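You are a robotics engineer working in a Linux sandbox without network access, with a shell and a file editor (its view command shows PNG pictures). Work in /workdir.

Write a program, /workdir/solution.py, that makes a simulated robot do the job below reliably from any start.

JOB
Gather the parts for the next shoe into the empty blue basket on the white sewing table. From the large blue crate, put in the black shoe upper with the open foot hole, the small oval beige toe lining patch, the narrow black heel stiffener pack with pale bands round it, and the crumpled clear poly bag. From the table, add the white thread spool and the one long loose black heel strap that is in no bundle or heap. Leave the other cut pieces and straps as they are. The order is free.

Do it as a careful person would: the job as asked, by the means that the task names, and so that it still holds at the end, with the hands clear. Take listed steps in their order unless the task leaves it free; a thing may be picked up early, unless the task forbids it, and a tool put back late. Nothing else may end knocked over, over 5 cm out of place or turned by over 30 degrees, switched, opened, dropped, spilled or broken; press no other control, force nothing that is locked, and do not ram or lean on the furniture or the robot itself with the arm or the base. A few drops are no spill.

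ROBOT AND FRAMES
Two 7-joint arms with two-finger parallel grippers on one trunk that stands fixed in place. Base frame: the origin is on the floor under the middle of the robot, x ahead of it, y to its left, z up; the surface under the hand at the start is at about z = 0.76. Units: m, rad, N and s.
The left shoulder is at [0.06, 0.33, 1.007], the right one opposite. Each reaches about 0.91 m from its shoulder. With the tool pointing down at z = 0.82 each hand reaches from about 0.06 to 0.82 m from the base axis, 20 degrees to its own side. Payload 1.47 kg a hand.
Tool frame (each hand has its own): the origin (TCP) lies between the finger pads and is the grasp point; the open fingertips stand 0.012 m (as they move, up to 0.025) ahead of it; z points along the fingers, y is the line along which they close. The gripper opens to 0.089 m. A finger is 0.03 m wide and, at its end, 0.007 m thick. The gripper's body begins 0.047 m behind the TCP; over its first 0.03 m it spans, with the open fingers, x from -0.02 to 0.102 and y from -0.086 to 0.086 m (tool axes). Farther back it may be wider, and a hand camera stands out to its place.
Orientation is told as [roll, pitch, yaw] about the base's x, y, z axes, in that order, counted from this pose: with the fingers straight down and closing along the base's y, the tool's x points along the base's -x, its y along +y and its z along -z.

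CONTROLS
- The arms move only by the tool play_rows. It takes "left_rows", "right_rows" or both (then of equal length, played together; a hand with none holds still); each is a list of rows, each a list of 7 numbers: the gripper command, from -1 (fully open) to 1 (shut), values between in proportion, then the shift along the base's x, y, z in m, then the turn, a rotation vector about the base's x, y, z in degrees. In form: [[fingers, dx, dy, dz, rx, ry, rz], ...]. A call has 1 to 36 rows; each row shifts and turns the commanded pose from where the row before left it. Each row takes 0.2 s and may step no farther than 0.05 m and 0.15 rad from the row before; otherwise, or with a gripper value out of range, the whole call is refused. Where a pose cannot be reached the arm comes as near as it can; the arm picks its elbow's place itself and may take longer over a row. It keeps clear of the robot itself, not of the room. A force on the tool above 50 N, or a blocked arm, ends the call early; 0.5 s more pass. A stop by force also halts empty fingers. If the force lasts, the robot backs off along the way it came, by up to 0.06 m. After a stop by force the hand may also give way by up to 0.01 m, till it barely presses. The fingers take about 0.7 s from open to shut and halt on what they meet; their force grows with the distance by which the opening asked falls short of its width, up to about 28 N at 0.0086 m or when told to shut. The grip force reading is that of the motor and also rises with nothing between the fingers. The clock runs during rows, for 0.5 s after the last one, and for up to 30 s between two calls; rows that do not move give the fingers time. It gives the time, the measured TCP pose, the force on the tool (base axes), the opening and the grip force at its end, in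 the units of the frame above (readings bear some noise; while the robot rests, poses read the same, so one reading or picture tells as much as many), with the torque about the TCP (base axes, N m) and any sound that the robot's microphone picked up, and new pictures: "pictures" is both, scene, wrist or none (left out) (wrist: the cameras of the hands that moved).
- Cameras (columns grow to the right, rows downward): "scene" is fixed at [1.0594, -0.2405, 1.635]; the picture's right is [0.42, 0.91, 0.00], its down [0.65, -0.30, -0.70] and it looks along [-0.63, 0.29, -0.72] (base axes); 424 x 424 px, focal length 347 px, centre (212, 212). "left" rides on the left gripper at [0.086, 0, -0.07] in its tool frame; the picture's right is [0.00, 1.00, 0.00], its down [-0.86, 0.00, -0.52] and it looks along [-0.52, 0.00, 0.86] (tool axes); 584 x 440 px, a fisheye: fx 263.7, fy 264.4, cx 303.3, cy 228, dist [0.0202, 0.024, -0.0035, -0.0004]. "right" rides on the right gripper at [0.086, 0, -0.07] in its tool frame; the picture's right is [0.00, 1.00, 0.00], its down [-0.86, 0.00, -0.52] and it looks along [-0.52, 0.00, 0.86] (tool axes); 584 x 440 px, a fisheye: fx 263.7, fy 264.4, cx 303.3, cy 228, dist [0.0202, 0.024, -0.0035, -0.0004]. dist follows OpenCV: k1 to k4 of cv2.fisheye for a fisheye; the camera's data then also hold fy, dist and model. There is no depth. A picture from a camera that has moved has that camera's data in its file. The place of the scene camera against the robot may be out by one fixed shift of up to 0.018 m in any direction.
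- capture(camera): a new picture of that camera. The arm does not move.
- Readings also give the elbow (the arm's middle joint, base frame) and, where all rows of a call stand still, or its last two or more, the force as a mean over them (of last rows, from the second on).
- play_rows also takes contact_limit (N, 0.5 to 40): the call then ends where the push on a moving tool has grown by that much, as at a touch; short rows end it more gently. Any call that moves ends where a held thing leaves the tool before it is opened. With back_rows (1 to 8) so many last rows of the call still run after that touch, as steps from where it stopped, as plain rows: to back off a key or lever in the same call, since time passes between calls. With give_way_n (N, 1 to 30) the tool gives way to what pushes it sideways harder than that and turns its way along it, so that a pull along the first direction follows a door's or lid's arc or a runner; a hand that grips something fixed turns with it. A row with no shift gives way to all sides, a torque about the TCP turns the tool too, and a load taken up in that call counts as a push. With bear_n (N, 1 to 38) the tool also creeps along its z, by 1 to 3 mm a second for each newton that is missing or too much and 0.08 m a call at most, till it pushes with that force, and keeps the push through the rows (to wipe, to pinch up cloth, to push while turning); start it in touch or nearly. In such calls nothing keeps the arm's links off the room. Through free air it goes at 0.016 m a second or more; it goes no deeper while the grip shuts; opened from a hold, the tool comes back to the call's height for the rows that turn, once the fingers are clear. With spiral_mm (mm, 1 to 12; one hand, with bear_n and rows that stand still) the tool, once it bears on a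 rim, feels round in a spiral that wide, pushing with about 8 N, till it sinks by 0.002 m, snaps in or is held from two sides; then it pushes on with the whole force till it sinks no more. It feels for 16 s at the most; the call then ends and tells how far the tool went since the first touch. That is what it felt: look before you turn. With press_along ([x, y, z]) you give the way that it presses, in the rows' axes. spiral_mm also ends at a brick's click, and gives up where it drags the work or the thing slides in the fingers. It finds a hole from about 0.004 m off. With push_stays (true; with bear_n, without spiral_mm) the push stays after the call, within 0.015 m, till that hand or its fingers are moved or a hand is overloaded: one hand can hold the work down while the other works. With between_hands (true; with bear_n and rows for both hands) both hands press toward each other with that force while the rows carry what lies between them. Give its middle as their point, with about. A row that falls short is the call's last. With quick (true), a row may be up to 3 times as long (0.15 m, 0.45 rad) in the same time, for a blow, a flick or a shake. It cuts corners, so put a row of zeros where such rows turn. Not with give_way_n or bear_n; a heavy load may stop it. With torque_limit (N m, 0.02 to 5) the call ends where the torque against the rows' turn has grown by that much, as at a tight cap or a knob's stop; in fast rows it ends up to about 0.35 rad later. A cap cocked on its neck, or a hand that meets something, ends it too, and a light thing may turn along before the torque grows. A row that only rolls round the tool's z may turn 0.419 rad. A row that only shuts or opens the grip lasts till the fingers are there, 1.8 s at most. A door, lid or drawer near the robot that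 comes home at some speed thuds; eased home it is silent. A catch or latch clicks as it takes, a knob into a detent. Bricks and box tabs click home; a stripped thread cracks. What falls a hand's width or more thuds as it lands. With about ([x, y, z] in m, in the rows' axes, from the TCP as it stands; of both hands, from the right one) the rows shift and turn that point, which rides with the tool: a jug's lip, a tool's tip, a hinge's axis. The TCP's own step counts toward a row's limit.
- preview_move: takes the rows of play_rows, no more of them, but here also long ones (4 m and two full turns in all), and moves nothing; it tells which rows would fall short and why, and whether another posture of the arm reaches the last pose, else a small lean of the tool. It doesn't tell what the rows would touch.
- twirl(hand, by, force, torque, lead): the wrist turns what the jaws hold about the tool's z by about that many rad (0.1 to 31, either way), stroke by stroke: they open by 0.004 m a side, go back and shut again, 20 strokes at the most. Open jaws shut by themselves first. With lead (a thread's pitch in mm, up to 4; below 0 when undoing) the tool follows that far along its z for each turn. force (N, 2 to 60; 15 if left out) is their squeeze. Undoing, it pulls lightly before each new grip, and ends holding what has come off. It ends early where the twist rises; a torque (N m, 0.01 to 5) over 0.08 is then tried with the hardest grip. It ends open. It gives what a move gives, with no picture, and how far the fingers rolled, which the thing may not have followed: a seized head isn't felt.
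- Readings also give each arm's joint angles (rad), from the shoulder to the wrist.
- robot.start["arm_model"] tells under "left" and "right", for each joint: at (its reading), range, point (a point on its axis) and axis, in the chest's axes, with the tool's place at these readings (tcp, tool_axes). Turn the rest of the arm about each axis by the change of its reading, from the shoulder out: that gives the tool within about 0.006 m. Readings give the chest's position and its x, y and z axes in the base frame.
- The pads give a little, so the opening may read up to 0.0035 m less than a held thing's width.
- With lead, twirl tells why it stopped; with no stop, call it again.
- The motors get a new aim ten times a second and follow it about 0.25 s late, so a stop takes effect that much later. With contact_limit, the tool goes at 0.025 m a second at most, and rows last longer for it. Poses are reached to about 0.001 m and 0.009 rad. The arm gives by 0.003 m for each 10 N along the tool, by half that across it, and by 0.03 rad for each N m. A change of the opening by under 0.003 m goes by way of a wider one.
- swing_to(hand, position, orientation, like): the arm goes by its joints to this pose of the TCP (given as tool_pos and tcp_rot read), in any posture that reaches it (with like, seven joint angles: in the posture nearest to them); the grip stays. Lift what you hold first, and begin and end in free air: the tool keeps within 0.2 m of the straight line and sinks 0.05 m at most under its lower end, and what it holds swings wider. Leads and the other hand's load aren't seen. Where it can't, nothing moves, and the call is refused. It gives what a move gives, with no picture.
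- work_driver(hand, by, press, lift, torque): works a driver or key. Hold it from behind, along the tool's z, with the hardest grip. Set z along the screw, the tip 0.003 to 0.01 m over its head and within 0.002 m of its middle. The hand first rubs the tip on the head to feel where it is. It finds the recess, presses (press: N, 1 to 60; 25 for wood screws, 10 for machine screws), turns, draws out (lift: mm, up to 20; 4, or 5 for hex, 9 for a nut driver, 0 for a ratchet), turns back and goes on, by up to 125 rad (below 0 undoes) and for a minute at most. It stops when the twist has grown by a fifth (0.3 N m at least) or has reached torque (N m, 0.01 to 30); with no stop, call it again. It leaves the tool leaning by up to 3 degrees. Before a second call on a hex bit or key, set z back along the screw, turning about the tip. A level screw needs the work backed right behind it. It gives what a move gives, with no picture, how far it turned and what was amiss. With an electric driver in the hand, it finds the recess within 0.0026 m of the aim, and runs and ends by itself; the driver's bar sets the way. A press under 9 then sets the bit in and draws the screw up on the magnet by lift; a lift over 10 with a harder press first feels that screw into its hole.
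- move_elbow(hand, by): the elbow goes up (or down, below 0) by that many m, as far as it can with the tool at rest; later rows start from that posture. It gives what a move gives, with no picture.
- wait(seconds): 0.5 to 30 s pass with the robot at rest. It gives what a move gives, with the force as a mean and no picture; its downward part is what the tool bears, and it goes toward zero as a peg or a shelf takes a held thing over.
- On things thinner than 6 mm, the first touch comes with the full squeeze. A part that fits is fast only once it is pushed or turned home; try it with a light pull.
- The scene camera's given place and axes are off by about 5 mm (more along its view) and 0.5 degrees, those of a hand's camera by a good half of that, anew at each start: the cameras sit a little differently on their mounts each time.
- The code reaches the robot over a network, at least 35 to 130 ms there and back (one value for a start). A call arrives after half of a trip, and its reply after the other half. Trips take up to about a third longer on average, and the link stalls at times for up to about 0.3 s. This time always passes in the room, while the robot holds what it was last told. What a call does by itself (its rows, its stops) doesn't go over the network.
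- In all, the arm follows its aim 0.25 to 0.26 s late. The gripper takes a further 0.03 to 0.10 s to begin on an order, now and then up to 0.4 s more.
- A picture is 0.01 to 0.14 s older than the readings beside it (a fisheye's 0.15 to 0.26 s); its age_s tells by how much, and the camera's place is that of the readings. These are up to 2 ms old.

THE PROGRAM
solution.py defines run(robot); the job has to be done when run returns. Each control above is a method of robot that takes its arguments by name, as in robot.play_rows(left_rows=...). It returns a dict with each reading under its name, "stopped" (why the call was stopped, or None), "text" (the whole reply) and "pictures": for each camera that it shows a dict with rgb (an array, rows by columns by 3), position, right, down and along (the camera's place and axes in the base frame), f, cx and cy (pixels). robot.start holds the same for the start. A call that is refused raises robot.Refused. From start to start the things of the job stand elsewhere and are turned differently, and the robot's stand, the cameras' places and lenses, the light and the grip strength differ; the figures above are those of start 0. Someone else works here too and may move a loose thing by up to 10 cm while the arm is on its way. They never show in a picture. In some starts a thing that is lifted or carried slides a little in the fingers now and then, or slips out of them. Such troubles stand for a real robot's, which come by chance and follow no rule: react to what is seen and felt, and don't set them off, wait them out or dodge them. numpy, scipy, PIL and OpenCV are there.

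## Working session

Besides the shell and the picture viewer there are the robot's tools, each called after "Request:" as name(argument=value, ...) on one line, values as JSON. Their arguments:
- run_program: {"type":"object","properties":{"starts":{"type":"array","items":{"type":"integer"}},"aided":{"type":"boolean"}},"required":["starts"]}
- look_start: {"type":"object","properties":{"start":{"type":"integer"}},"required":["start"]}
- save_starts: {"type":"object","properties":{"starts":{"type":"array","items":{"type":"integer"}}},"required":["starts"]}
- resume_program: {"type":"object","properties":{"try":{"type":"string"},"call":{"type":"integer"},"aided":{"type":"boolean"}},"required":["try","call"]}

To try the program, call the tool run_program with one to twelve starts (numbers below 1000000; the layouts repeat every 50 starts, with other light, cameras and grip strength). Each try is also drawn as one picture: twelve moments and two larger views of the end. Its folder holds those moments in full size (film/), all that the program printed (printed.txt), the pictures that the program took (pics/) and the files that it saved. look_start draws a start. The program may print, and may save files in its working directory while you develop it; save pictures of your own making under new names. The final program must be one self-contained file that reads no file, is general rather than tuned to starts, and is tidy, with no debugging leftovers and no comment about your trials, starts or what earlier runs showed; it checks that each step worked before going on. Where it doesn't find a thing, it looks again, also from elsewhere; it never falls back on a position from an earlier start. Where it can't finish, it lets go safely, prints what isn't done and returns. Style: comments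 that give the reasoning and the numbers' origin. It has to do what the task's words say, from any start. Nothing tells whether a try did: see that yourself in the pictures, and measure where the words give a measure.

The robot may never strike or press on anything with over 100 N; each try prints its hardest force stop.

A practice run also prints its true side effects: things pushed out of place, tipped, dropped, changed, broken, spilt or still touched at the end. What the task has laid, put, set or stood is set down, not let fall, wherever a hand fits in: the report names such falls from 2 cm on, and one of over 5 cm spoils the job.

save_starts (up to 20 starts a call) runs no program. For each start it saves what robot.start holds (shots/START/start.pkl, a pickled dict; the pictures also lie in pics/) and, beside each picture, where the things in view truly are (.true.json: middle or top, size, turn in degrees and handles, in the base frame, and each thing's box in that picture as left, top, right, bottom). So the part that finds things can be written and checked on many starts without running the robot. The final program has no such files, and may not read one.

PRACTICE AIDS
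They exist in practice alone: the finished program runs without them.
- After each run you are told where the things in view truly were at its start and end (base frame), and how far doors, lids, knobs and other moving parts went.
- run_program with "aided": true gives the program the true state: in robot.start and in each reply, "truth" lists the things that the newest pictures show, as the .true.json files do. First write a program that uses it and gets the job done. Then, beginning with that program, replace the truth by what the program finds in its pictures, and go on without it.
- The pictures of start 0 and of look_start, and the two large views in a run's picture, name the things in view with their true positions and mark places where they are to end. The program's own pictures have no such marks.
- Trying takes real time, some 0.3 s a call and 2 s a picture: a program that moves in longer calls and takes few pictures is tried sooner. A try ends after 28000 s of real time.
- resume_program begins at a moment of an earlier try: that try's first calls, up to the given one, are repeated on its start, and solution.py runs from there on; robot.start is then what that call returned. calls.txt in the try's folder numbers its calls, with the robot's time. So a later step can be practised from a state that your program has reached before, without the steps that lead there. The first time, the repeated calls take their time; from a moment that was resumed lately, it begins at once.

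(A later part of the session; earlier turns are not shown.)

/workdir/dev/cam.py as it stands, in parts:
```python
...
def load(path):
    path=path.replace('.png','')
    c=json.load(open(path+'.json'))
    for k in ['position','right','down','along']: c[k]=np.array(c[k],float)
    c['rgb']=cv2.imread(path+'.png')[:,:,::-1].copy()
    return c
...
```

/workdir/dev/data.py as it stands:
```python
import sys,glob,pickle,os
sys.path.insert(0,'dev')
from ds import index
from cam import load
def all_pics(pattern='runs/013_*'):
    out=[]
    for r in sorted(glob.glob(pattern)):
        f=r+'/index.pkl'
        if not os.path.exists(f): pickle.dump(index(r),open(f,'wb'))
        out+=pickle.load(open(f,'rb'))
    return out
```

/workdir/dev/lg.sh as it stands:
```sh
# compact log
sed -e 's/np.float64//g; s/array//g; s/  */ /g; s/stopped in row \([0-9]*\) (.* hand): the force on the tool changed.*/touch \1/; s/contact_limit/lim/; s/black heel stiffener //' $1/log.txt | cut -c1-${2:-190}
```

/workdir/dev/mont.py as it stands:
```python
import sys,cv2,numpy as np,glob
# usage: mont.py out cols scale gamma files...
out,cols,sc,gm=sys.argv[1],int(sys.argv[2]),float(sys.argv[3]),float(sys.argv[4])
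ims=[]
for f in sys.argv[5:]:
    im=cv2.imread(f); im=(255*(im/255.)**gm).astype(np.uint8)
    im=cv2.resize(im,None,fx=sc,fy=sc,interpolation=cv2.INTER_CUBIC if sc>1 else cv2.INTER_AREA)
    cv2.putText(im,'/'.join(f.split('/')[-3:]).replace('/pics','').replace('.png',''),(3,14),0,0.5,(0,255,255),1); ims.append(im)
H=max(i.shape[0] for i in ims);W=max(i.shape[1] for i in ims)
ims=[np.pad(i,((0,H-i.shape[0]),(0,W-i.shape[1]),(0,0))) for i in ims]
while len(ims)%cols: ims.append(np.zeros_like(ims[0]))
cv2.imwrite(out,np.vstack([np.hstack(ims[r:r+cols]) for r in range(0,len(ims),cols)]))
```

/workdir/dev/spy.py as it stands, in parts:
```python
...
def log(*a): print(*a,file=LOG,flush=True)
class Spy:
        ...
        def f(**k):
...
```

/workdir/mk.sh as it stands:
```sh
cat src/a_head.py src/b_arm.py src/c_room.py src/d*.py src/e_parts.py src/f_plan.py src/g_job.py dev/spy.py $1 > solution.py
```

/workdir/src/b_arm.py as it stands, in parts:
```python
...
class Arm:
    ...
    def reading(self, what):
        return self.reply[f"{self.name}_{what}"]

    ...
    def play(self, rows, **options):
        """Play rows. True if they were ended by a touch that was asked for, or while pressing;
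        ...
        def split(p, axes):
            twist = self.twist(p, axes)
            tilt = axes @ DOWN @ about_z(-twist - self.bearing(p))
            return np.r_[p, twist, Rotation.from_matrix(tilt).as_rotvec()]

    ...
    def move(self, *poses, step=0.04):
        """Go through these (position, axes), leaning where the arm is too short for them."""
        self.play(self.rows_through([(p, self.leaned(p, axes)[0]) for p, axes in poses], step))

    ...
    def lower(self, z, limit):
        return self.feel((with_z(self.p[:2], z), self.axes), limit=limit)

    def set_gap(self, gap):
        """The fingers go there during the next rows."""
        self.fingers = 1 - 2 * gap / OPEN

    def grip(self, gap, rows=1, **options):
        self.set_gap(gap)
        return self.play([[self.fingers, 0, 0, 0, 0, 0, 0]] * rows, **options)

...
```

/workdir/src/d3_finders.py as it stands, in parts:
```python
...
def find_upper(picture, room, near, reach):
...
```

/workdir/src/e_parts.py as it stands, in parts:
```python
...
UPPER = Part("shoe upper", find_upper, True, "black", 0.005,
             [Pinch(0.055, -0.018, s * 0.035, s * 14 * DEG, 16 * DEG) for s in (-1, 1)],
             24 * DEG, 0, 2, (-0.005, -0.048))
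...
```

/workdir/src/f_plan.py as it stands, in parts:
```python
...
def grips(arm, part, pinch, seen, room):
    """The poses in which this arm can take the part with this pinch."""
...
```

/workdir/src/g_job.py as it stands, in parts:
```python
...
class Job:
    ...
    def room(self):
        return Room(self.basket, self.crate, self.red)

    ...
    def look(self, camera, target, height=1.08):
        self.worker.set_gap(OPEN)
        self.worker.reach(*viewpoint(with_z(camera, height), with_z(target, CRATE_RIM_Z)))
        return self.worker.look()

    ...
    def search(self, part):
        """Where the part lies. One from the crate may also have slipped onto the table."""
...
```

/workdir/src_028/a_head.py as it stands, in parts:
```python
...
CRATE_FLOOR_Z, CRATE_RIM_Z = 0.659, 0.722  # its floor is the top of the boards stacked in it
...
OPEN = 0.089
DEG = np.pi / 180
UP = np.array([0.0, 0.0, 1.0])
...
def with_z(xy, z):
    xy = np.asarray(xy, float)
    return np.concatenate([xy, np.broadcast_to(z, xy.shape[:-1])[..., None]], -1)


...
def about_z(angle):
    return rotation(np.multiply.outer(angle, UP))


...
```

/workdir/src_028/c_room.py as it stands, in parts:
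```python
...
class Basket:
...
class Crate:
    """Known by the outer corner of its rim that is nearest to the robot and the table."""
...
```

View /workdir/viz/m.png

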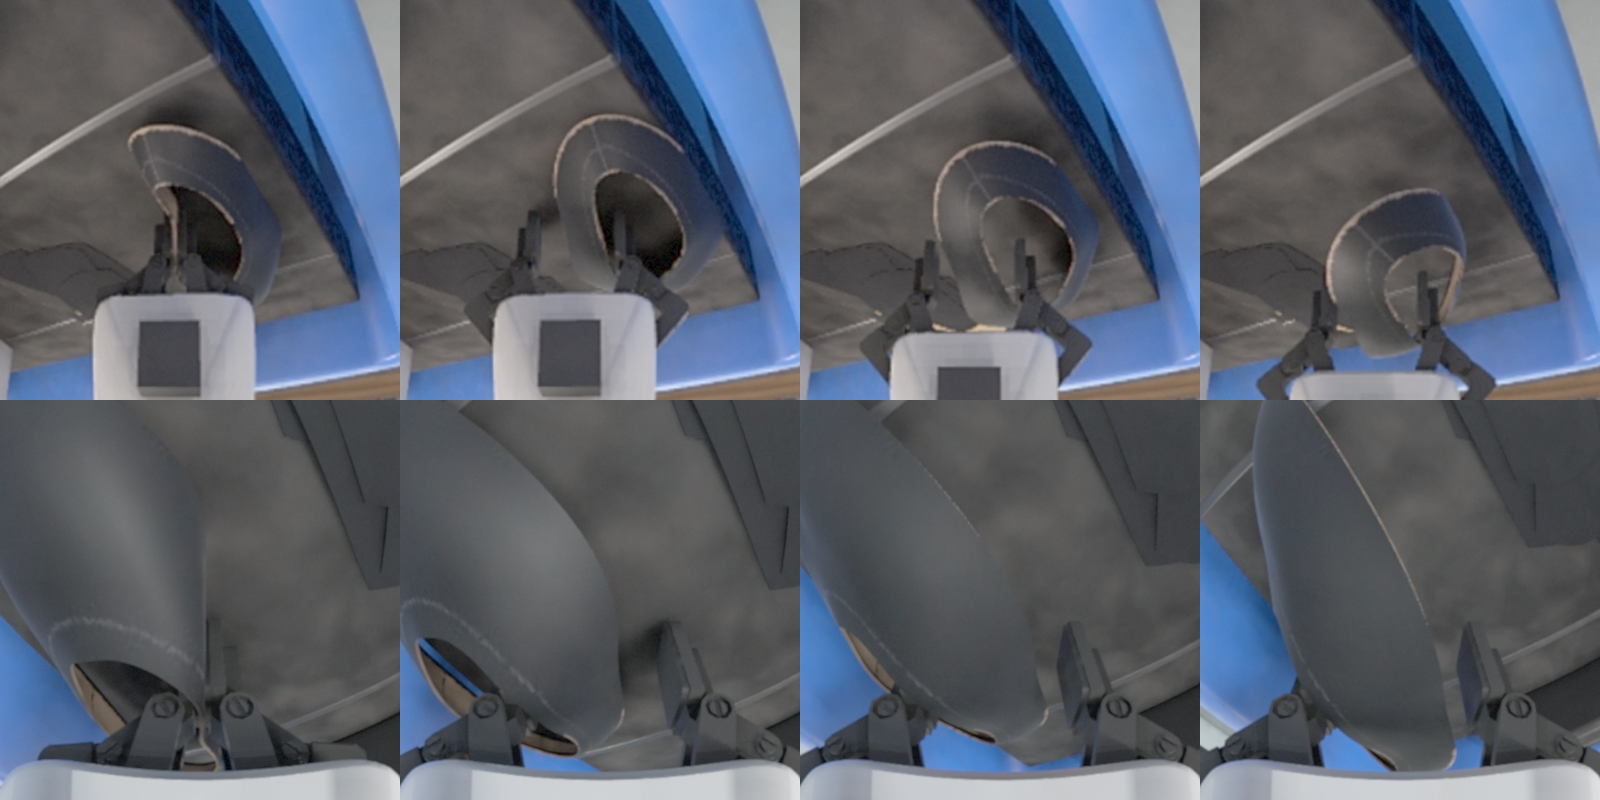

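```bash
cd /workdir && cat src/d1_pictures.py src/d2_furniture.py src/d3_finders.py
```

```text
# ---------------------------------------------------------------------------------- pictures

class Picture:
    """One picture of a hand's fisheye camera."""

    def __init__(self, data):
        self.rgb = np.array(data["rgb"], np.float32)
        self.position = np.array(data["position"], float)
        self.axes = np.array([data["right"], data["down"], data["along"]], float)
        self.focal = np.array([data["f"], data["fy"]])
        self.middle = np.array([data["cx"], data["cy"]])
        self.dist = data["dist"]
        self.white = np.percentile(self.rgb, 97)  # the gripper's white body is in every picture

    def colours(self, points):
        """What the picture shows at these points of the room."""
        x, y, z = np.moveaxis((points - self.position) @ self.axes.T, -1, 0)
        aside = np.hypot(x, y) + 1e-9
        angle = np.arctan2(aside, z).clip(0, 1.4)
        radius = angle * np.polyval([*self.dist[::-1], 1], angle ** 2)
        pixels = np.float32(np.stack([x, y], -1) * (radius / aside)[..., None] * self.focal + self.middle)
        return cv2.remap(self.rgb, pixels, None, cv2.INTER_LINEAR, borderValue=(np.nan,) * 3)

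    def passing(self, xy, z, other_z):
        """Where the lines of sight through these points at the height z pass another height."""
        return self.position[:2] + (xy - self.position[:2]) * (self.position[2] - other_z) / (self.position[2] - z)


class Camera:
    """A hand's camera sits some millimetres off its given place; where it shows the open fingers tells how."""

    # Corners of one finger's outline as the camera's (right, down, along), with the mount true.
    FINGER = np.array([(454, 544, 1053), (460, 441, 1223), (447, 208, 1067), (518, 192, 1056), (532, 389, 730)]) / 1e4
    # Half the outline of the whole open hand, with a margin, in focal lengths from the centre.
    HAND = np.array([(0, 0.59), (0.4, 0.59), (0.32, 0.35), (0.37, 0.14), (0.45, 0.14), (0.64, 0.42), (1.2, 0.7), (0, 1)])
    OFFSETS = np.stack(np.meshgrid(*[steps(0.009, 0.001)] * 3), -1).reshape(-1, 3)

    def __init__(self):
        self.votes = np.zeros(len(self.OFFSETS))  # summed over all pictures: only the fingers stay in place

    def picture(self, data):
        """The picture with its true place; pixels that don't show the room are NaN."""
        picture = Picture(data)
        start, end = self.FINGER[:-1], self.FINGER[1:]
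        edge = np.linspace(start, end, 8)[1:-1]
        normal = np.cross(end, start)
        normal *= 0.0006 / np.linalg.norm(normal, axis=-1, keepdims=True)
        for mirror in ((1, 1, 1), (-1, 1, 1)):
            inner, outer = (picture.colours(picture.position + (points.reshape(-1, 3) * mirror - self.OFFSETS[:, None])
                                            @ picture.axes).mean(-1) for points in (edge - normal, edge + normal))
            self.votes += np.log((outer + 8) / (inner + 8)).clip(0, 0.8).mean(-1)
        picture.position += self.OFFSETS[self.votes.argmax()] @ picture.axes
        pixels = np.moveaxis(np.indices(picture.rgb.shape[:2])[::-1], 0, -1)
        hidden = np.uint8(np.linalg.norm((pixels - picture.middle) / picture.focal, axis=-1) > 1.13)  # black corners
        for side in (1, -1):
            cv2.fillPoly(hidden, [np.int32(self.HAND * (side, 1) * picture.focal + picture.middle)], 1)
        picture.rgb[hidden > 0] = np.nan
        return picture


def ramp(value, low, high):
    return np.clip((value - low) / (high - low), 0, 1)


def typical(values):
    values = values[np.isfinite(values)]
    return np.median(values) if values.size else np.nan


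class TopView:
    """A picture redrawn as seen from straight above, true to scale for things at the height z.

    Colours are judged by ratios, which hold under any brightness and any slight cast; the 30
    in their denominators calms dark pixels. keep, if given, tells which places are to be shown.
    """

    def __init__(self, picture, centre, reach, z, cell=0.002, keep=None):
        self.z, self.cell = z, cell
        self.xy = centre + np.stack(np.meshgrid(steps(reach, cell), steps(reach, cell), indexing="ij"), -1)
        rgb = picture.colours(with_z(self.xy, z))
        if keep:
            rgb[~keep(self.xy)] = np.nan
        self.r, self.g, self.b = r, g, b = np.moveaxis(rgb, -1, 0)
        self.light = (r + g + b) / 3
        self.shown = np.isfinite(self.light)
        self.warmth = (r - b) / (r + b + 30)  # beige 0.2, grey and black 0, the blue plastic -0.5
        self.redness = (r - g) / (r + g + 30)
        self.blueness = ramp(-self.warmth, 0.12, 0.32)
        self.blue = self.blueness > 0.5
        self.red = r > 1.8 * np.maximum(g, b) + 20

    def blur(self, image, size):
        """Smooth over the shown cells only."""
        known = np.isfinite(image)
        total, weight = (cv2.GaussianBlur(np.float32(layer), (0, 0), size / self.cell)
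                         for layer in (np.where(known, image, 0), known))
        return np.where(known, total / np.maximum(weight, 1e-6), np.nan)

    def disc(self, diameter):
        return cv2.getStructuringElement(cv2.MORPH_ELLIPSE, (2 * round(diameter / 2 / self.cell) + 1,) * 2)

    def shape(self, mask, operation, size):
        """Open, close or widen a mask with a disc of this diameter."""
        return cv2.morphologyEx(np.uint8(mask), operation, self.disc(size)) > 0

    def blobs(self, mask, least, most):
        """The mask's pieces with an area in this range, largest first: (its mask, the box round it)."""
        _, labels, stats, _ = cv2.connectedComponentsWithStats(np.uint8(mask))
        areas = stats[1:, cv2.CC_STAT_AREA] * self.cell ** 2
        for index in np.argsort(-areas):
            if least <= areas[index] <= most:
                piece = labels == index + 1
                yield piece, box_round(self.xy[piece], self.cell, self.z)

    def bordered(self, piece, mask, distance):
        """The share of the piece's surroundings, at about this distance, that is in the mask."""
        piece, mask = (np.pad(image, round(distance / self.cell) + 1) for image in (piece, mask))
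        ring = self.shape(piece, cv2.MORPH_DILATE, 2 * distance) & ~self.shape(piece, cv2.MORPH_DILATE, distance)
        return mask[ring].mean()

    def match(self, image, points, measure, angles, stride):
        """Where a pattern of points scores best in an image of this view: (centre, angle, score).

        points is rows by samples by (u, v). measure gets the image's values there, one array
        for each row with the samples as its last axis, and gives a score for each sample.
        """
        def score(values):
            return np.nan_to_num(measure(*values)).mean(-1)

        def misfit(pose):
            cells = (placed(points, pose[:2], pose[2] / lever) - self.xy[0, 0]) / self.cell
            return -score(ndimage.map_coordinates(image, np.moveaxis(cells, -1, 0), order=1, cval=np.nan))

        lever = np.linalg.norm(points, axis=-1).max()
        margin, skip = int(lever / self.cell) + 1, round(stride / self.cell)
        windows = np.lib.stride_tricks.sliding_window_view(np.float32(image), (2 * margin + 1,) * 2)[::skip, ::skip]
        guesses = []
        for angle in angles:
            cells = np.round(placed(points, 0, angle) / self.cell).astype(int) + margin
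            scores = score([windows[..., row[:, 0], row[:, 1]] for row in cells])
            best = np.array(np.unravel_index(scores.argmax(), scores.shape)) * skip + margin
            guesses.append((scores.max(), np.r_[self.xy[tuple(best)], angle * lever]))
        fits = [optimize.minimize(misfit, pose, method="Nelder-Mead", options={
            "initial_simplex": np.vstack([pose, pose + stride / 2 * np.eye(3)]), "xatol": 2e-4, "fatol": 1e-3})
            for _, pose in sorted(guesses, key=lambda guess: -guess[0])[:4]]
        best = min(fits, key=lambda fit: fit.fun)
        return best.x[:2], best.x[2] / lever, -best.fun


def box_round(points, cell, z):
    """The box round these level points, along their longest spread."""
    axes = np.linalg.eigh(np.cov(points.T))[1][:, ::-1]
    own = points @ axes
    centre = axes @ (own.min(0) + own.max(0)) / 2
    return Seen(centre, np.arctan2(axes[1, 0], axes[0, 0]), *(np.ptp(own, axis=0) + cell), z, z)


# ---------------------------------------------------------------------- finding the furniture

def rim_pattern(half, radius):
    """Points 0.006 inside and 0.006 outside a rounded rectangle."""
    straight = np.subtract(half, radius)
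    points = [(straight * (t, s), (0, s)) for s in (-1, 1) for t in np.linspace(-1, 1, 11)]
    points += [(straight * (s, t), (s, 0)) for s in (-1, 1) for t in np.linspace(-1, 1, 9)]
    points += [(straight * np.sign(n), n) for n in heading(np.arange(22.5, 360, 45) * DEG)]
    core, normal = (np.array(column) for column in zip(*points))
    return np.array([core + (radius + offset) * normal for offset in (-0.006, 0.006)])


def find_rim(picture, pattern, z, near, reach, angles):
    """(centre, angle, score) of a blue rim. The score is about 0.75 if all of it is in view."""
    def edge(inner, outer):
        return (inner - outer).clip(0)

    def search(pattern, near, reach, angles):
        view = TopView(picture, near, reach + np.linalg.norm(pattern, axis=-1).max() + 0.01, z, 0.003)
        mesh_holes = view.shape(view.blue, cv2.MORPH_CLOSE, 0.018) & ~view.blue
        return view.match(view.blur(np.where(mesh_holes, 1, view.blueness), 0.004), pattern, edge, angles, 0.009)

    centre, angle, score = search(pattern, near, reach, angles)
    # Seen from the side, the wall under the nearer rim stands out beyond it; fit again without that.
    inner, outer = placed(pattern, centre, angle)
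    slant = ((picture.position[:2] - outer) * (outer - inner) / 0.012).sum(-1) / (picture.position[2] - z)
    return *search(pattern[:, slant < 0.3], centre, 0.025, angle + steps(4, 2) * DEG)[:2], score


def find_basket(picture, near, reach, angles=np.arange(0, 180, 4) * DEG):
    # The rim is a roll 0.018 thick; its outline lies at half that height.
    centre, angle, score = find_rim(picture, rim_pattern(BASKET_RIM, 0.047), BASKET_RIM_Z - 0.009, near, reach, angles)
    return Basket(centre, angle), score


def find_crate(picture, near):
    half = np.divide(CRATE_SIZE, 2)
    centre, angle, score = find_rim(picture, rim_pattern(half, 0.045), CRATE_RIM_Z, near, 0.25, steps(12, 2) * DEG)
    return Crate(placed(-half, centre, angle), angle), score


def find_red(picture, crate):
    """Points under the rim of the red basket."""
    view = TopView(picture, crate.to_base(np.divide(CRATE_SIZE, 2)), 0.45, RED_TOP_Z, 0.004)
    return view.xy[view.shape(view.red, cv2.MORPH_OPEN, 0.016) & (crate.inside(view.xy) > 0)]


# -------------------------------------------------------------------------- finding the parts
# Each finder gets a picture and the place and reach of the search, and gives a Seen or None.

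def ground_view(picture, room, near, reach, ground, height, wall=CRATE_WALL - 0.01):
    """A top view of things of this height on the table or the crate's floor, the basket left out."""
    z = ground + height

    def keep(xy):
        kept = room.crate.on_table(xy) if ground == TABLE_Z else room.crate.inside(xy) > wall
        for level, half in ((BASKET_RIM_Z, BASKET_RIM), (BASKET_FLOOR_Z, BASKET_FLOOR)):
            kept &= room.basket.outside(picture.passing(xy, z, level), half) > 0.004
        return kept

    return TopView(picture, near, reach, z, keep=keep)


def table_tones(view):
    """Masks of what is as pale as the table, even in shadow, and of what is black."""
    plain = view.shown & ~view.blue
    table = np.percentile(view.light[plain], 75) if plain.any() else np.nan
    pale = plain & (view.light > 0.35 * table)
    tinge = np.abs(view.warmth - typical(view.warmth[pale]))
    return pale & (tinge < 0.1), plain & (view.light < 0.3 * table) & (tinge < 0.15)


def whiter_than_table(view, size):
    """From 0 to 1, for things up to this size. The table is greenish: the spool is 0.02 redder
    than it, the brush's handle 0.01, and the straps' linings, which don't count, 0.09."""
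    burnt = np.max([view.r, view.g, view.b], 0) > 249  # an overexposed place has no tint
    known = table_tones(view)[0] & ~burnt
    redder = view.blur(np.where(known, view.redness, np.nan), 0.002) - typical(view.redness[known])
    redder[view.shape(~burnt & ~(np.abs(redder) < 0.04), cv2.MORPH_DILATE, 0.004)] = np.nan
    redder -= view.blur(redder.clip(None, 0.006), size)  # light from the blue plastic tints it unevenly
    white = np.float32(np.nan_to_num(ramp(redder, 0.005, 0.014)))
    return np.where(burnt, cv2.morphologyEx(white, cv2.MORPH_CLOSE, view.disc(0.04)), white)


def find_spool(picture, room, near, reach):
    view = ground_view(picture, room, near, reach, TABLE_Z, 0.025)
    broad = cv2.morphologyEx(whiter_than_table(view, 0.04), cv2.MORPH_OPEN, view.disc(0.026))
    circles = np.multiply.outer([0.007, 0.017, 0.034], heading(np.arange(0, 360, 15) * DEG))
    centre, _, score = view.match(view.blur(broad, 0.003), circles,
                                  lambda core, edge, table: (core + edge) / 2 - table, [0], 0.004)
    DEBUG["spool"] = score
    if score < 0.45:
        return None
    return Seen(centre, 0.0, 0.041, 0.041, TABLE_Z, TABLE_Z + 0.052)


def find_strap(picture, room, near, reach):
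    view = ground_view(picture, room, near, reach, TABLE_Z, 0.001)
    pale, black = table_tones(view)
    # The strap is at most 0.02 wide and has bare table on both sides; bundles and heaps don't,
    # and their straps have pink linings.
    bare = view.shape(pale, cv2.MORPH_OPEN, 0.01)
    wide = view.shape(view.shape(black, cv2.MORPH_OPEN, 0.028), cv2.MORPH_DILATE, 0.01)
    pink = view.redness - typical(view.redness[pale]) > 0.05
    pieces = [(view.bordered(piece, bare, 0.012), view.xy[piece], box)
              for piece, box in view.blobs(black & ~wide, 0.0006, 0.004)
              if 0.07 < box.length < 0.19 and view.bordered(piece, pink, 0.004) < 0.05]
    alone, points, box = max(pieces, key=lambda piece: piece[0], default=(0, None, None))
    DEBUG["strap"] = alone
    if alone < 0.65:
        return None
    # Where one end is out of sight, the rest of the strap's 0.161 lies there.
    ends = box.to_base([(-box.length / 2 - 0.008, 0), (box.length / 2 + 0.008, 0)])
    free = [int(bare.flat[np.linalg.norm(view.xy - end, axis=-1).argmin()]) for end in ends]
    centre = box.to_base(((free[0] - free[1]) * max(0.161 - box.length, 0) / 2, 0))
    # It may lie in a curve, so the grip goes by the stretch nearest to its middle.
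    distance = np.linalg.norm(points - centre, axis=-1)
    stretch = box_round(points[distance < distance.min() + 0.04], view.cell, TABLE_Z)
    along = heading(stretch.angle)
    centre = stretch.centre + along * ((centre - stretch.centre) @ along)
    return Seen(centre, stretch.angle, 0.161, 0.02, TABLE_Z, TABLE_Z + 0.003)


def beige_in(view):
    return (view.warmth - typical(view.warmth[~view.blue & ~view.red]) > 0.11) & ~view.red & (view.light > 50)


def find_patch(picture, room, near, reach):
    pack = find_pack(picture, room, near, reach)
    for ground in (CRATE_FLOOR_Z, TABLE_Z):
        for bed in ([pack] if pack and pack.base == ground else []) + [None]:
            z = bed.top if bed else ground
            view = ground_view(picture, room, near, reach, ground, z - ground)
            for piece, box in view.blobs(view.shape(beige_in(view), cv2.MORPH_OPEN, 0.01), 0.004, 0.008):
                # An oval fills 0.8 of its box; the other cut pieces and the brush have other shapes.
                fill = piece.sum() * view.cell ** 2 / (box.length * box.width)
                DEBUG.setdefault("patch", []).append((z, box.length, box.width, fill))
                fits = 0.085 < box.length < 0.128 and 0.055 < box.width < 0.078 and fill > 0.75
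                if fits and (bed is None or bed.covers(box.centre)):
                    return Seen(box.centre, box.angle, box.length, box.width, z, z + 0.003, bed)
    return None


def find_pack(picture, room, near, reach):
    # Two pale bands run along its top, 0.034 apart; those of the boards under it run singly.
    bands = np.array([[(u, v) for u in steps(0.09, 0.01)] for v in (-0.017, 0.017)])
    for ground in (CRATE_FLOOR_Z, TABLE_Z):
        view = ground_view(picture, room, near, reach, ground, 0.06)
        tone = np.float32(np.log(np.nan_to_num(view.blur(view.light, 0.001)) + 8))
        around = cv2.morphologyEx(tone, cv2.MORPH_OPEN, view.disc(0.014))
        on_black = (np.exp(around) < 0.45 * picture.white) & (np.abs(view.warmth) < 0.1)
        ridge = ramp(tone - around, 0.04, 0.24) * view.shape(on_black, cv2.MORPH_ERODE, 0.008)
        ridge[view.shape(view.shape(beige_in(view), cv2.MORPH_OPEN, 0.04), cv2.MORPH_DILATE, 0.008)] = 0.4  # may hide them
        if ridge.any():
            centre, angle, score = view.match(ridge, bands, np.minimum, np.arange(0, 180, 3) * DEG, 0.004)
            DEBUG.setdefault("pack", []).append(score)
            if score > 0.45:
                seen = Seen(centre, angle, 0.19, 0.066, ground, ground + 0.06)
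                if ground == CRATE_FLOOR_Z and room.crate.inside(seen.outline()).min() < CRATE_WALL - 0.015:
                    seen.top += ON_RIM
                return seen
    return find_tipped_pack(picture, room, near, reach)


def find_tipped_pack(picture, room, near, reach):
    """On its side the pack shows no bands, but a plain black face of 0.19 x 0.06."""
    view = ground_view(picture, room, near, reach, TABLE_Z, 0.04)
    pale, black = table_tones(view)
    for piece, box in view.blobs(view.shape(black, cv2.MORPH_OPEN, 0.04), 0.009, 0.022):
        if 0.16 < box.length < 0.24 and view.bordered(piece, pale, 0.016) > 0.5:
            return Seen(box.centre, box.angle, 0.19, 0.06, TABLE_Z, TABLE_Z + 0.066)

    def stands_out(core, inner, outer):  # the boards in the crate are as dark, but mottled
        face = core.mean(-1, keepdims=True)
        core, inner, outer = (ramp(np.abs(ring - face), 0.03, 0.12) for ring in (core, inner, outer))
        return (outer - inner - core) * (face < np.log(0.3 * picture.white + 8))

    rings = np.array([[(u, s * (0.03 + grow)) for s in (-1, 1) for u in steps(0.08, 0.01)]
                      + [(s * (0.095 + grow), v) for s in (-1, 1) for v in steps(0.018, 0.006)]
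                      for grow in (-0.018, -0.005, 0.004)])
    fits = []
    for height in (0.066, 0.066 + ON_RIM):
        view = ground_view(picture, room, near, reach, CRATE_FLOOR_Z, height, -0.03)
        tone = view.blur(np.log(view.light + 8), 0.002)
        fits.append((*view.match(tone, rings, stands_out, np.arange(0, 180, 4) * DEG, 0.006), view.z))
    centre, angle, score, top = max(fits, key=lambda fit: fit[2])
    DEBUG["tipped"] = [fit[2] for fit in fits]
    return Seen(centre, angle, 0.19, 0.06, CRATE_FLOOR_Z, top) if score > 0.5 else None


def find_upper(picture, room, near, reach):
    # The foot hole is an egg of 0.113 x 0.053, blunt toward the toe and darker than its edge.
    around = np.arange(0, 360, 15) * DEG
    egg = np.array([heading(around) * (0.0565 + grow, 0.0265 + grow) for grow in (-0.004, 0.004)])
    egg[..., 1] *= 1 + 0.2 * np.cos(around)
    for ground in (CRATE_FLOOR_Z, TABLE_Z):
        view = ground_view(picture, room, near, reach, ground, 0.024)
        black = (view.light < 0.45 * picture.white) & ~view.blue & ~view.shape(view.red, cv2.MORPH_DILATE, 0.01)
        tone = view.blur(np.log(np.where(black, view.light, np.nan) + 8), 0.0015)
        if black.any():
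            hole, angle, score = view.match(tone, egg, lambda inner, outer: ramp(outer - inner, 0, 0.35),
                                            np.arange(0, 360, 8) * DEG, 0.006)
            DEBUG.setdefault("upper", []).append(score)
            if score > 0.78:
                return Seen(hole + 0.0315 * heading(angle), angle, 0.21, 0.095, ground, ground + 0.032)
    return None


def find_bag(picture, room, near, reach):
    view = ground_view(picture, room, near, reach, CRATE_FLOOR_Z, 0.02)
    plain = ~view.blue & ~view.red & ~beige_in(view)
    black = plain & (view.light < 2.1 * typical(view.light[plain]))  # the bag is 3.5 times as light
    for piece, box in view.blobs(view.shape(plain & view.shown & ~black, cv2.MORPH_OPEN, 0.02), 0.002, 0.022):
        DEBUG.setdefault("bag", []).append((piece.sum() * 4e-6, box.length, box.width, view.bordered(piece, black, 0.012)))
        if box.length < 0.19 and view.bordered(piece, black, 0.012) > 0.4:
            return Seen(box.centre, box.angle, box.length, box.width, CRATE_FLOOR_Z, CRATE_FLOOR_Z + 0.053)
    view = ground_view(picture, room, near, reach, TABLE_Z, 0.02)
    for piece, box in view.blobs(view.shape(whiter_than_table(view, 0.12) > 0.3, cv2.MORPH_OPEN, 0.04), 0.005, 0.022):
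        if box.length < 0.19 and view.bordered(piece, table_tones(view)[0], 0.016) > 0.6:
            return Seen(box.centre, box.angle, box.length, box.width, TABLE_Z, TABLE_Z + 0.053)
    return None


def rim_is_covered(picture, basket):
    """Whether anything hides a stretch of the basket's rim as long as a strap is wide."""
    view = TopView(picture, basket.centre, 0.24, BASKET_RIM_Z)
    band = np.abs(basket.outside(view.xy, BASKET_RIM, 0.047) + 0.011) < 0.005  # the middle 0.01 of the rim
    return (band & view.shown & ~view.blue).sum() * view.cell ** 2 > 0.01 * 0.02


def basket_contents(picture, basket):
    """The areas of black, beige and pale things that show inside the basket."""
    z = BASKET_FLOOR_Z + 0.025
    view = TopView(picture, basket.centre, 0.26, z,
                   keep=lambda xy: basket.outside(picture.passing(xy, z, BASKET_RIM_Z), BASKET_MOUTH) < 0)
    plain = view.shown & (view.warmth > -0.25)
    beige = plain & (view.warmth > 0.1)
    black = plain & ~beige & (view.light < 0.33 * picture.white)
    # The table shows pale through the holes of the mesh, which are under 0.012 wide.
    masks = {"black": (black, 0.004), "beige": (beige, 0.012), "pale": (plain & ~beige & ~black, 0.016)}
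    return {tone: view.shape(mask, cv2.MORPH_OPEN, size).sum() * view.cell ** 2 for tone, (mask, size) in masks.items()}
```

```bash
cd /workdir && cat > dev/hook.py <<'E'


# ======== temporary: hook rate of the upper and ways to free it
def do(self):
    L=self.left;L.fingers=1.0;rng=np.random.default_rng(1)
    self.basket=Basket((0.367,-0.326),152*DEG);self.crate=Crate((0.41,0.168),0.0);self.red=np.zeros((0,2))
    home=L.p.copy();ax=L.axes.copy()
    def hooked():
        L.move((with_z(L.p[:2],0.80),L.axes),step=0.015);pic=L.look()
        return TRUTH['shoe upper']['centre'][2]>0.70,pic
    def down(z=0.70): L.move((with_z(L.p[:2],z+0.02),L.axes),step=0.02);L.lower(z,3)
    def wide(): down(0.71);L.grip(OPEN,rows=5);L.grip(0.055,rows=3)
    def shut(): down(0.73);L.grip(0,rows=5);L.grip(0.055,rows=4)
    def twist():
        down(0.69);a=L.axes
        for t in(-0.6,0.6,0): L.move((L.p,about_z(t)@a))
    def flick():
        L.move((with_z(L.p[:2],0.80),L.axes));x=L.axes[:,0]
        L.play([[L.fingers,*(x*d),0,0,0] for d in(0.06,0,-0.06,0)*3],quick=True)
    def regrip(): down(0.68);L.grip(0,rows=5);L.grip(0.055,rows=4)
    def release(tag):
        L.lower(CRATE_FLOOR_Z,4);L.grip(0.055,rows=4);h,pic=hooked();msg=f'{tag} hooked={h}'
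        if h:
            for f in(wide,shut,twist,regrip,flick):
                f();h,pic=hooked();msg+=f' {f.__name__}:{h}'
                if not h: break
        print(msg);log(msg);return h,pic
    h,pic=release('first')
    for i in range(N):
        if h: break
        seen=find_upper(pic,self.room(),home[:2],0.24) or self.search(UPPER)
        gs=[g for g in grips(L,UPPER,UPPER.pinches[i//2%2],seen,self.room())] or [g for p in UPPER.pinches for g in grips(L,UPPER,p,seen,self.room())]
        g=min(gs,key=lambda g:g.cost);g.p[:2]+=rng.normal(0,0.002,2)
        L.set_gap(0.055);L.move((with_z(g.p[:2],0.78),g.axes),(with_z(g.p[:2],0.725),g.axes))
        if i%2==0:
            L.lower(g.p[2]-0.015,3);L.grip(0,rows=6,bear_n=2)
        else:
            L.lower(g.p[2]+0.012,3);L.grip(0)
        z=L.p[2];gap=L.reading('finger_gap')
        mid=(0.555,0.45)-seen.centre+L.p[:2]
        L.move((L.p+0.05*UP,L.axes),(with_z(mid,z+0.05),L.axes),(with_z(mid,z+0.02),L.axes),step=0.02)
        h,pic=release(f'{i} {"deep" if i%2==0 else "shallow"} z {z:.4f} gap {gap:.4f}/{L.reading("finger_gap"):.4f}')
N=24
Job.do=do
run__=run
def run(robot):
    st=robot.start
    st.setdefault('arm_model',{'left':{'point':[[0.06,0.33,0]]},'right':{'point':[[0.06,-0.33,0]]}})
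    run__(robot)
E
sh mk.sh dev/hook.py; python3 - <<'E'
import json,glob
t=json.load(open(glob.glob('/workdir/shots/0/pics/*left.true.json')[0]))
print([x for x in (t if isinstance(t,list) else t['things']) if 'upper' in x['name']][:1])
E
```

```text
[{'name': 'shoe upper', 'centre': [0.536, 0.453, 0.674], 'corners': [[0.585, 0.568, 0.66], [0.55, 0.577, 0.66], [0.49, 0.373, 0.66], [0.535, 0.361, 0.66]], 'top_z': 0.691, 'box': [349, 197, 429, 240]}]
```

Request:
resume_program(try="034_start325", call=105, aided=true)

```text
start 325: the program ran to its end; ended at 598 s after 199 calls; force stops 0; side effects: none; picture: runs/036_start325/film.png
truly, at the start (base frame, m): shoe upper middle [0.536, 0.454, 0.674]; blue basket middle [0.37, -0.32, 0.813], turned 151.0 degrees; toe lining patch middle [0.648, 0.244, 0.719]; black heel stiffener pack middle [0.679, 0.247, 0.689], turned -90.0 degrees; empty poly bag middle [0.78, 0.33, 0.676]; white thread spool middle [0.575, 0.065, 0.786], turned -79.0 degrees; long loose heel strap middle [0.616, -0.004, 0.761]
truly, at the end (base frame, m): shoe upper middle [0.557, 0.425, 0.675]; blue basket middle [0.367, -0.326, 0.813], turned 152.0 degrees; toe lining patch middle [0.345, -0.356, 0.768]; black heel stiffener pack middle [0.679, 0.247, 0.689], turned -90.0 degrees; empty poly bag middle [0.78, 0.33, 0.676]; white thread spool middle [0.269, -0.366, 0.79], turned -59.0 degrees; long loose heel strap middle [0.398, -0.306, 0.768]; eye guard middle [0.674, -0.362, 0.988], turned to 0.0 degrees (shut 0.0, open 80.0); banded heel strap middle [0.72, -0.143, 0.773]; pink-lined heel strap middle [0.724, -0.139, 0.767]; pink-lined heel strap middle [0.733, -0.146, 0.776]; banded heel strap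 middle [0.72, -0.142, 0.762]; pink-lined heel strap middle [0.723, -0.143, 0.764]; pink-lined heel strap middle [0.729, -0.139, 0.77]; pink-lined heel strap middle [0.732, -0.069, 0.778]; pink-lined heel strap middle [0.734, -0.152, 0.773]
truly, parts that move: stitch length dial turns from -60 (shut) to 60 (open) degrees: 0 at the start, 0 to 0 on the way, 0 at the end; green sew key slides from 0 (shut) to 2 (open) mm: -0 at the start, -0 to -0 on the way, -0 at the end; counter reset key slides from 0 (shut) to 2 (open) mm: -0 at the start, -0 to -0 on the way, -0 at the end; yellow lamp key slides from 0 (shut) to 2 (open) mm: -0 at the start, -0 to -0 on the way, -0 at the end; speed dial turns from -60 (shut) to 60 (open) degrees: -60 at the start, -60 to -60 on the way, -60 at the end; power switch slides from 0 (shut) to 16 (open) mm: 16 at the start, 16 to 16 on the way, 16 at the end; presser lifter turns from 0 (shut) to 60 (open) degrees: -0 at the start, -0 to -0 on the way, -0 at the end; pre-tension knob turns from -60 (shut) to 60 (open) degrees: 0 at the start, 0 to 0 on the way, 0 at the end
first hooked=True wide:False
0 deep z 0.6837 gap 0.0017/0.0017 hooked=False
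1 shallow z 0.6928 gap 0.0017/0.0017 hooked=False
2 deep z 0.6836 gap 0.0022/0.0022 hooked=True wide:False
3 shallow z 0.6928 gap 0.0028/0.0028 hooked=False
4 deep z 0.6836 gap 0.0020/0.0020 hooked=False
5 shallow z 0.6928 gap 0.0018/0.0018 hooked=False
6 deep z 0.6835 gap 0.0015/0.0015 hooked=False
7 shallow z 0.6928 gap 0.0017/0.0017 hooked=False
8 deep z 0.6837 gap 0.0019/0.0019 hooked=False
9 shallow z 0.6928 gap 0.0022/0.0022 hooked=False
10 deep z 0.6839 gap 0.0020/0.0020 hooked=False
11 shallow z 0.6928 gap 0.0020/0.0020 hooked=False
12 deep z 0.6854 gap 0.0016/0.0016 hooked=False
13 shallow z 0.6928 gap 0.0019/0.0019 hooked=False
14 deep z 0.6856 gap 0.0076/0.0076 hooked=False
15 shallow z 0.6928 gap 0.0020/0.0020 hooked=False
16 deep z 0.6856 gap 0.0016/0.0016 hooked=False
17 shallow z 0.6928 gap 0.0020/0.0020 hooked=False
18 deep z 0.6854 gap 0.0060/0.0054 hooked=False
19 shallow z 0.6928 gap 0.0027/0.0027 hooked=False
the job: it was not found
Not seen in the basket: white thread spool, long loose heel strap, toe lining patch, shoe upper, black heel stiffener pack, empty poly bag
wall 1073
```

```bash
cd /workdir && d=runs/036_start325; f=$(ls $d/pics/*png | tail -8); python3 dev/mont.py viz/m.png 2 1.0 0.6 $(echo "$f" | sed -n '2p;3p'); tail -22 $d/log.txt | grep -E 'FIND|hooked' | cut -c1-200
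```

```text
   FIND shoe upper None {'upper': [0.726, 0.288]} true {'centre': [0.557, 0.425, 0.675], 'top_z': 0.69}
   FIND shoe upper None {'upper': [0.476, 0.444]} true {'centre': [0.557, 0.425, 0.675], 'top_z': 0.69}
   FIND shoe upper None {'upper': [0.66, 0.422]} true {'centre': [0.557, 0.425, 0.675], 'top_z': 0.69}
   FIND shoe upper None {'upper': [0.342, 0.556]} true {'centre': [0.557, 0.425, 0.675], 'top_z': 0.69}
   FIND shoe upper None {'upper': [0.744, 0.0]} true {'centre': [0.557, 0.425, 0.675], 'top_z': 0.69}
   FIND shoe upper None {'upper': [0.241, 0.399]} true {'centre': [0.557, 0.425, 0.675], 'top_z': 0.69}
```

View /workdir/viz/m.png

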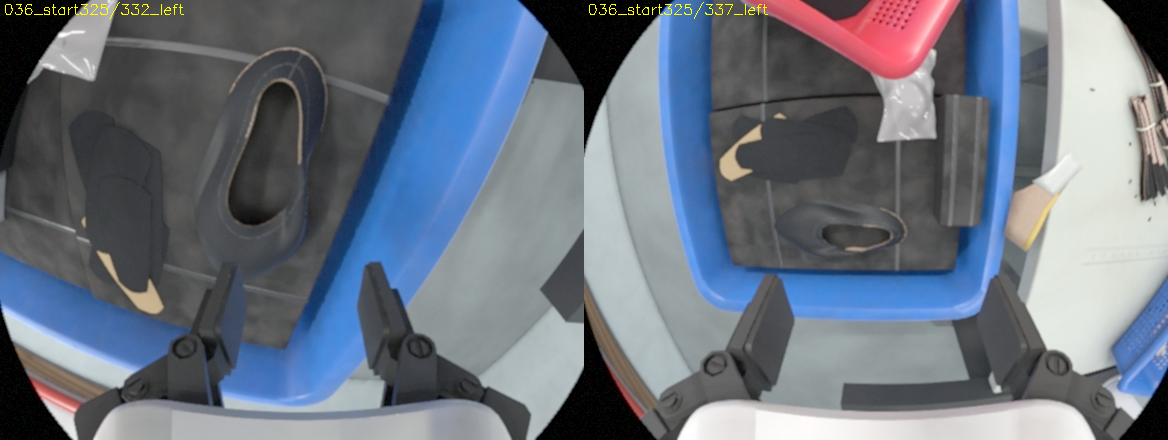

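```bash
cd /workdir && python3 - <<'E'
import glob,re,numpy as np
fal=[];tru=[]
for f in sorted(glob.glob('runs/0[23]*/log.txt')):
    if f.startswith('runs/036') or int(f[5:8])<25: continue
    sweep=False
    for l in open(f):
        if l.startswith('== left_outside'): sweep=True
        if 'FIND shoe upper' in l:
            m=re.search(r"'upper': \[([^\]]*)\]",l)
            if not m: continue
            v=[float(x) for x in m.group(1).split(',')]
            if ' None {' in l: fal+= [(x,f[5:17],sweep) for x in v]
            else: tru.append(v[-1])
print(len(fal),sorted(fal)[-8:]);print(len(tru),sorted(tru)[:8])
E
cat dev/kin.py | head -40; python3 - <<'E'
import pickle,numpy as np
s=pickle.load(open('/workdir/shots/0/start.pkl','rb'));m=s['arm_model']['right']
for k in ('range','point','axis'): print(k,np.round(m[k],2).tolist())
E
```

```text
230 [(0.619, '027_start116', True), (0.667, '027_start116', False), (0.707, '027_start123', False), (0.711, '027_start103', False), (0.725, '027_start112', False), (0.725, '027_start119', False), (0.747, '027_start111', False), (0.761, '027_start117', False)]
68 [0.788, 0.791, 0.831, 0.895, 0.904, 0.911, 0.917, 0.924]
class Kin:
    def __init__(s,start,hand):
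        m=start['arm_model'][hand]; o=np.array(start['chest position'])
        s.at=np.array(m['at']);s.lo,s.hi=np.array(m['range']).T
        s.pt=np.array(m['point'])+o;s.ax=np.array(m['axis']);s.ax/=np.linalg.norm(s.ax,axis=1)[:,None]
        s.tcp=np.array(m['tcp'])+o;s.Rt=np.array(m['tool_axes']).T
        s.K=[np.cross(np.eye(3),a) for a in s.ax]
        s.sg=-1 if hand=='left' else 1
    def fk(s,q):
        R=np.eye(3);t=np.zeros(3);P=[];A=[]
        for i in range(7):
            P.append(R@s.pt[i]+t);A.append(R@s.ax[i])
            a=q[i]-s.at[i];K=s.K[i];Ri=np.eye(3)+np.sin(a)*K+(1-np.cos(a))*K@K
            t=t+R@(s.pt[i]-Ri@s.pt[i]);R=R@Ri
        return R@s.tcp+t,R@s.Rt,np.array(P),np.array(A)
    def ik(s,p,R,q0,pref=None,it=60):
        q=np.array(q0,float)
        for k in range(it):
            t,Rq,P,A=s.fk(q)
            e=np.r_[p-t,0.3*Rot.from_matrix(R@Rq.T).as_rotvec()]
            J=np.vstack([np.cross(A,t-P).T,0.3*A.T])
            Ji=J.T@np.linalg.inv(J@J.T+1e-4*np.eye(6))
            dq=Ji@e
            if pref is not None and k<it-15:
                g=np.zeros(7);g[2]=0.3*(pref-q[2]);g[4]=-0.05*q[4]
                dq+=g-Ji@(J@g)
            q=np.clip(q+dq*min(1,0.3/(np.abs(dq).max()+1e-9)),s.lo,s.hi)
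        return q,np.linalg.norm(e)
    def natural(s,p,R,swivel=0.):
        az=np.arctan2(p[1]-s.pt[0][1],p[0]-s.pt[0][0])
        best=None
        for q7 in (-2.2,0,2.2):
            q,e=s.ik(np.array(p),R,[s.sg*az,0.3,swivel,1.9,0,1.0,q7],swivel)
            m=min((q-s.lo).min(),(s.hi-q).min())
            sc=e*100-min(m,0.3)
            if best is None or sc<best[0]: best=(sc,q,e)
        return best[1],best[2]
range [[-3.05, 3.05], [-2.02, 2.06], [-3.05, 3.05], [-0.05, 3.16], [-3.05, 3.05], [-1.66, 3.11], [-3.05, 3.05]]
point [[0.06, -0.33, 0.0], [0.06, -0.33, 0.0], [0.02, -0.36, 0.29], [0.06, -0.33, 0.3], [0.33, -0.1, 0.33], [0.33, -0.1, 0.33], [0.39, -0.05, 0.23]]
axis [[0.0, 0.0, 1.0], [-0.59, 0.81, 0.0], [-0.13, -0.1, 0.99], [-0.64, 0.77, -0.01], [0.76, 0.63, -0.14], [-0.64, 0.77, -0.0], [0.0, -0.0, -1.0]]
```

```bash
cd /workdir && grep -h -B1 -A0 'FIND shoe upper' runs/027_start117/log.txt | cut -c1-210 | sed 's/np.float64//g' | grep FIND | head -8; python3 - <<'E'
import glob,re,numpy as np
fal=[]
for f in sorted(glob.glob('runs/0[23]*/log.txt')):
    if f.startswith('runs/036') or int(f[5:8])<25: continue
    sweep=False
    for l in open(f):
        if l.startswith('== left_outside'): sweep=True
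        if 'FIND shoe upper' in l and sweep and ' None {' in l:
            fal+= [float(x) for x in re.search(r"'upper': \[([^\]]*)\]",l).group(1).split(',')]
print(len(fal),sorted(fal)[-8:])
E
```

```text
   FIND shoe upper (array([0.5358, 0.4732]), 78, 0.21, 0.095, 0.659, False) {'upper': [0.951]} true {'centre': [0.536, 0.453, 0.674], 'top_z': 0.691}
   FIND shoe upper (array([0.5371, 0.4721]), 75, 0.21, 0.095, 0.659, False) {'upper': [0.934]} true {'centre': [0.536, 0.453, 0.674], 'top_z': 0.691}
   FIND shoe upper None {'upper': [0.547, 0.292]} true {'centre': [0.419, 0.046, 0.776], 'top_z': 0.793}
   FIND shoe upper None {'upper': [0.512, 0.417]} true {'centre': [0.419, 0.046, 0.776], 'top_z': 0.793}
   FIND shoe upper None {'upper': [0.53, 0.398]} true {'centre': [0.419, 0.046, 0.776], 'top_z': 0.793}
   FIND shoe upper None {'upper': [0.288, 0.568]} true {'centre': [0.419, 0.046, 0.776], 'top_z': 0.793}
   FIND shoe upper None {'upper': [0.761, 0.034]} true {'centre': [0.419, 0.046, 0.776], 'top_z': 0.793}
   FIND shoe upper None {'upper': [0.216, 0.373]} true {'centre': [0.419, 0.046, 0.776], 'top_z': 0.793}
128 [0.561, 0.563, 0.573, 0.573, 0.58, 0.601, 0.617, 0.619]
```

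```bash
cd /workdir && sh dev/lg.sh runs/034_start325 130 | sed 's/ q \[.*\]//; s/ true None.*//' | grep -v '^==' | awk '/INJECT/{n++} n==1' | head -24
```

```text
 INJECT [ 0.3973 -0.3941]
25 54.9 play r 20 [ 0.5059 -0.4149 0.9241] [ -0. -0. -40.] F [-0.6, 0.3, 0.0] gap 0.0403 28.3 
26 55.7 play l 1 {'pictures': 'wrist'} [0.31 0.3394 1.2529] [ 0. -41. -85.] F [-0.5, -0.5, 0.3] gap 0.089 0.1 q [-0.1 -0.5 -0.3 1.
 BASKET [ 0.3432 -0.2821] 66.2 {'watch': 0.41}
27 59.2 play r 12 [ 0.2689 -0.3652 0.9226] [ 0. 0. -120.] F [0.5, -0.4, -0.6] gap 0.0403 28.3 
28 60.0 play l 1 {'pictures': 'wrist'} [0.31 0.3394 1.2529] [ 0. -41. -85.] F [-0.1, 0.0, -0.4] gap 0.089 0.1 q [-0.1 -0.5 -0.3 1.
 BASKET [ 0.3432 -0.2821] 66.2 {'watch': 0.4}
29 65.2 play r 21 {'lim': 4} [ 0.2687 -0.3652 0.8214] [ 0. 0. -120.] F [-0.3, 0.9, 0.1] gap 0.0403 27.4 q [-0.3 -0.8 0.3 3.1 0.2 0
30 67.3 play r 12 {'lim': 2} [ 0.2684 -0.3654 0.7952] [ 0. 0. -120.] F [-0.7, -0.1, 0.0] gap 0.0403 28.1 q [-0.3 -0.6 0.3 3.1 0.3 
31 68.0 play l 1 {'pictures': 'wrist'} [0.31 0.3394 1.2529] [ 0. -41. -85.] F [0.2, 0.1, 0.7] gap 0.089 0.2 q [-0.1 -0.5 -0.3 1.8 
 BASKET [ 0.3432 -0.2821] 66.2 {'watch': 0.37}
32 70.0 play r 4 [ 0.2687 -0.3654 0.7952] [ 0. 0. -120.] F [0.5, -0.3, 0.2] gap 0.0546 0.0 
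33 71.8 play r 6 [ 0.2686 -0.3656 0.8698] [ 0. 0. -120.] F [0.2, 0.6, -0.3] gap 0.0546 0.1 
34 73.2 play r 4 [ 0.2688 -0.3647 0.9999] [ 0. 0. -120.] F [0.7, -0.3, 0.5] gap 0.0889 0.1 
35 75.5 swin r 0 [ 0.2993 -0.2895 1.0333] [ 0. 22. -170.] F [0.5, 0.1, -0.2] gap 0.0889 0.0 
36 76.3 play r 1 {'pictures': 'wrist'} [ 0.2994 -0.2896 1.0332] [ 0. 22. -170.] F [-0.4, -0.2, -0.4] gap 0.0889 0.1 q [ 0.2 -1.2 0
37 77.6 swin r 0 [ 0.3234 -0.3264 1.0332] [ 0. 21. -179.] F [-0.2, 0.4, 0.5] gap 0.0889 0.1 
38 78.4 play r 1 {'pictures': 'wrist'} [ 0.3233 -0.3262 1.0332] [ 0. 22. -179.] F [0.1, -0.2, -0.1] gap 0.0889 0.1 q [ 0. -1.1 0. 
39 79.7 play l 1 {'pictures': 'wrist'} [0.31 0.3394 1.2529] [ 0. -41. -85.] F [-0.3, 0.4, -0.1] gap 0.089 0.1 q [-0.1 -0.5 -0.3 1.
 SIDE [0. 0.]
 BASKET [ 0.3687 -0.326 ] 152.0 {'basket': 0.73}
40 82.3 swin r 0 [ 0.3571 -0.1462 1.0796] [ -0. 0. -148.] F [0.8, 0.6, -0.1] gap 0.0889 0.2 
41 84.2 swin r 0 [0.623 0.018 1.0002] [ -0. 10. 180.] F [0.0, -0.5, 0.0] gap 0.0889 0.1 
42 85.8 play r 1 [0.6229 0.0186 0.9957] [ 0. 10. 180.] F [0.1, 1.2, 0.3] gap 0.0889 0.2 
```

```bash
cd /workdir && cat dev/env.py | head -30; ls runs/034_start325/pics | grep png | sed -n '6,12p' | tr '\n' ' '; python3 dev/mont.py viz/m.png 2 1.0 0.8 $(ls runs/034_start325/pics/*png | sed -n '6p;8p')
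```

```text
import sys,glob,time,json,pickle
sys.path.insert(0,'dev')
from data import *
import cam
for f in ['a_head','b_arm','c_room']+sorted(x[4:-3] for x in glob.glob('src/d*.py'))+['e_parts','f_plan','g_job']:
    exec(compile(open(f'src/{f}.py').read(),f,'exec'))
CAMS={}
def pic(p,calib=True):
    key=(p.split('/pics')[0],p.split('_')[-1]);d=cam.load(p)
    if key not in CAMS:
        CAMS[key]=c=Camera()
        for q in sorted(glob.glob(key[0]+'/pics/*'+key[1]))[:3]: c.picture(cam.load(q))
    P=CAMS[key].picture(d)
    if not calib: P.position=d['position']
    return P
def wrap(a,per=180): return (a+per/2)%per-per/2
def show(v,g=0.8): return cam.gam(np.nan_to_num(np.stack([v.r,v.g,v.b],-1)).clip(0,255),g)
DEBUG={}
def true_seen(part,TRUTH):
    t=TRUTH[part.name];c=np.array(t['centre'])
    if 'corners' in t:
        P=np.array(t['corners']);(cx,cy),(a,b),ang=cv2.minAreaRect((P[:,:2]*1000).astype(np.float32))
        if a<b: a,b,ang=b,a,ang+90
        base=min((CRATE_FLOOR_Z,0.719,TABLE_Z),key=lambda z:abs(z-P[:,2].min()))
        if part is PATCH: a,b=113,67
        if part is UPPER:
            m=[(P[0]+P[1])/2,(P[2]+P[3])/2,(P[1]+P[2])/2,(P[0]+P[3])/2]
            d=max((m[0]-m[1],m[2]-m[3]),key=np.linalg.norm)[:2];mid=P.mean(0)[:2]
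            if d@(mid-c[:2])<0:d=-d
            return Seen(mid,np.arctan2(d[1],d[0]),0.21,0.095,base,t['top_z'])
012_left.png 017_left.png 021_left.png 026_right.png 034_left.png 037_left.png 041_left.png 
```

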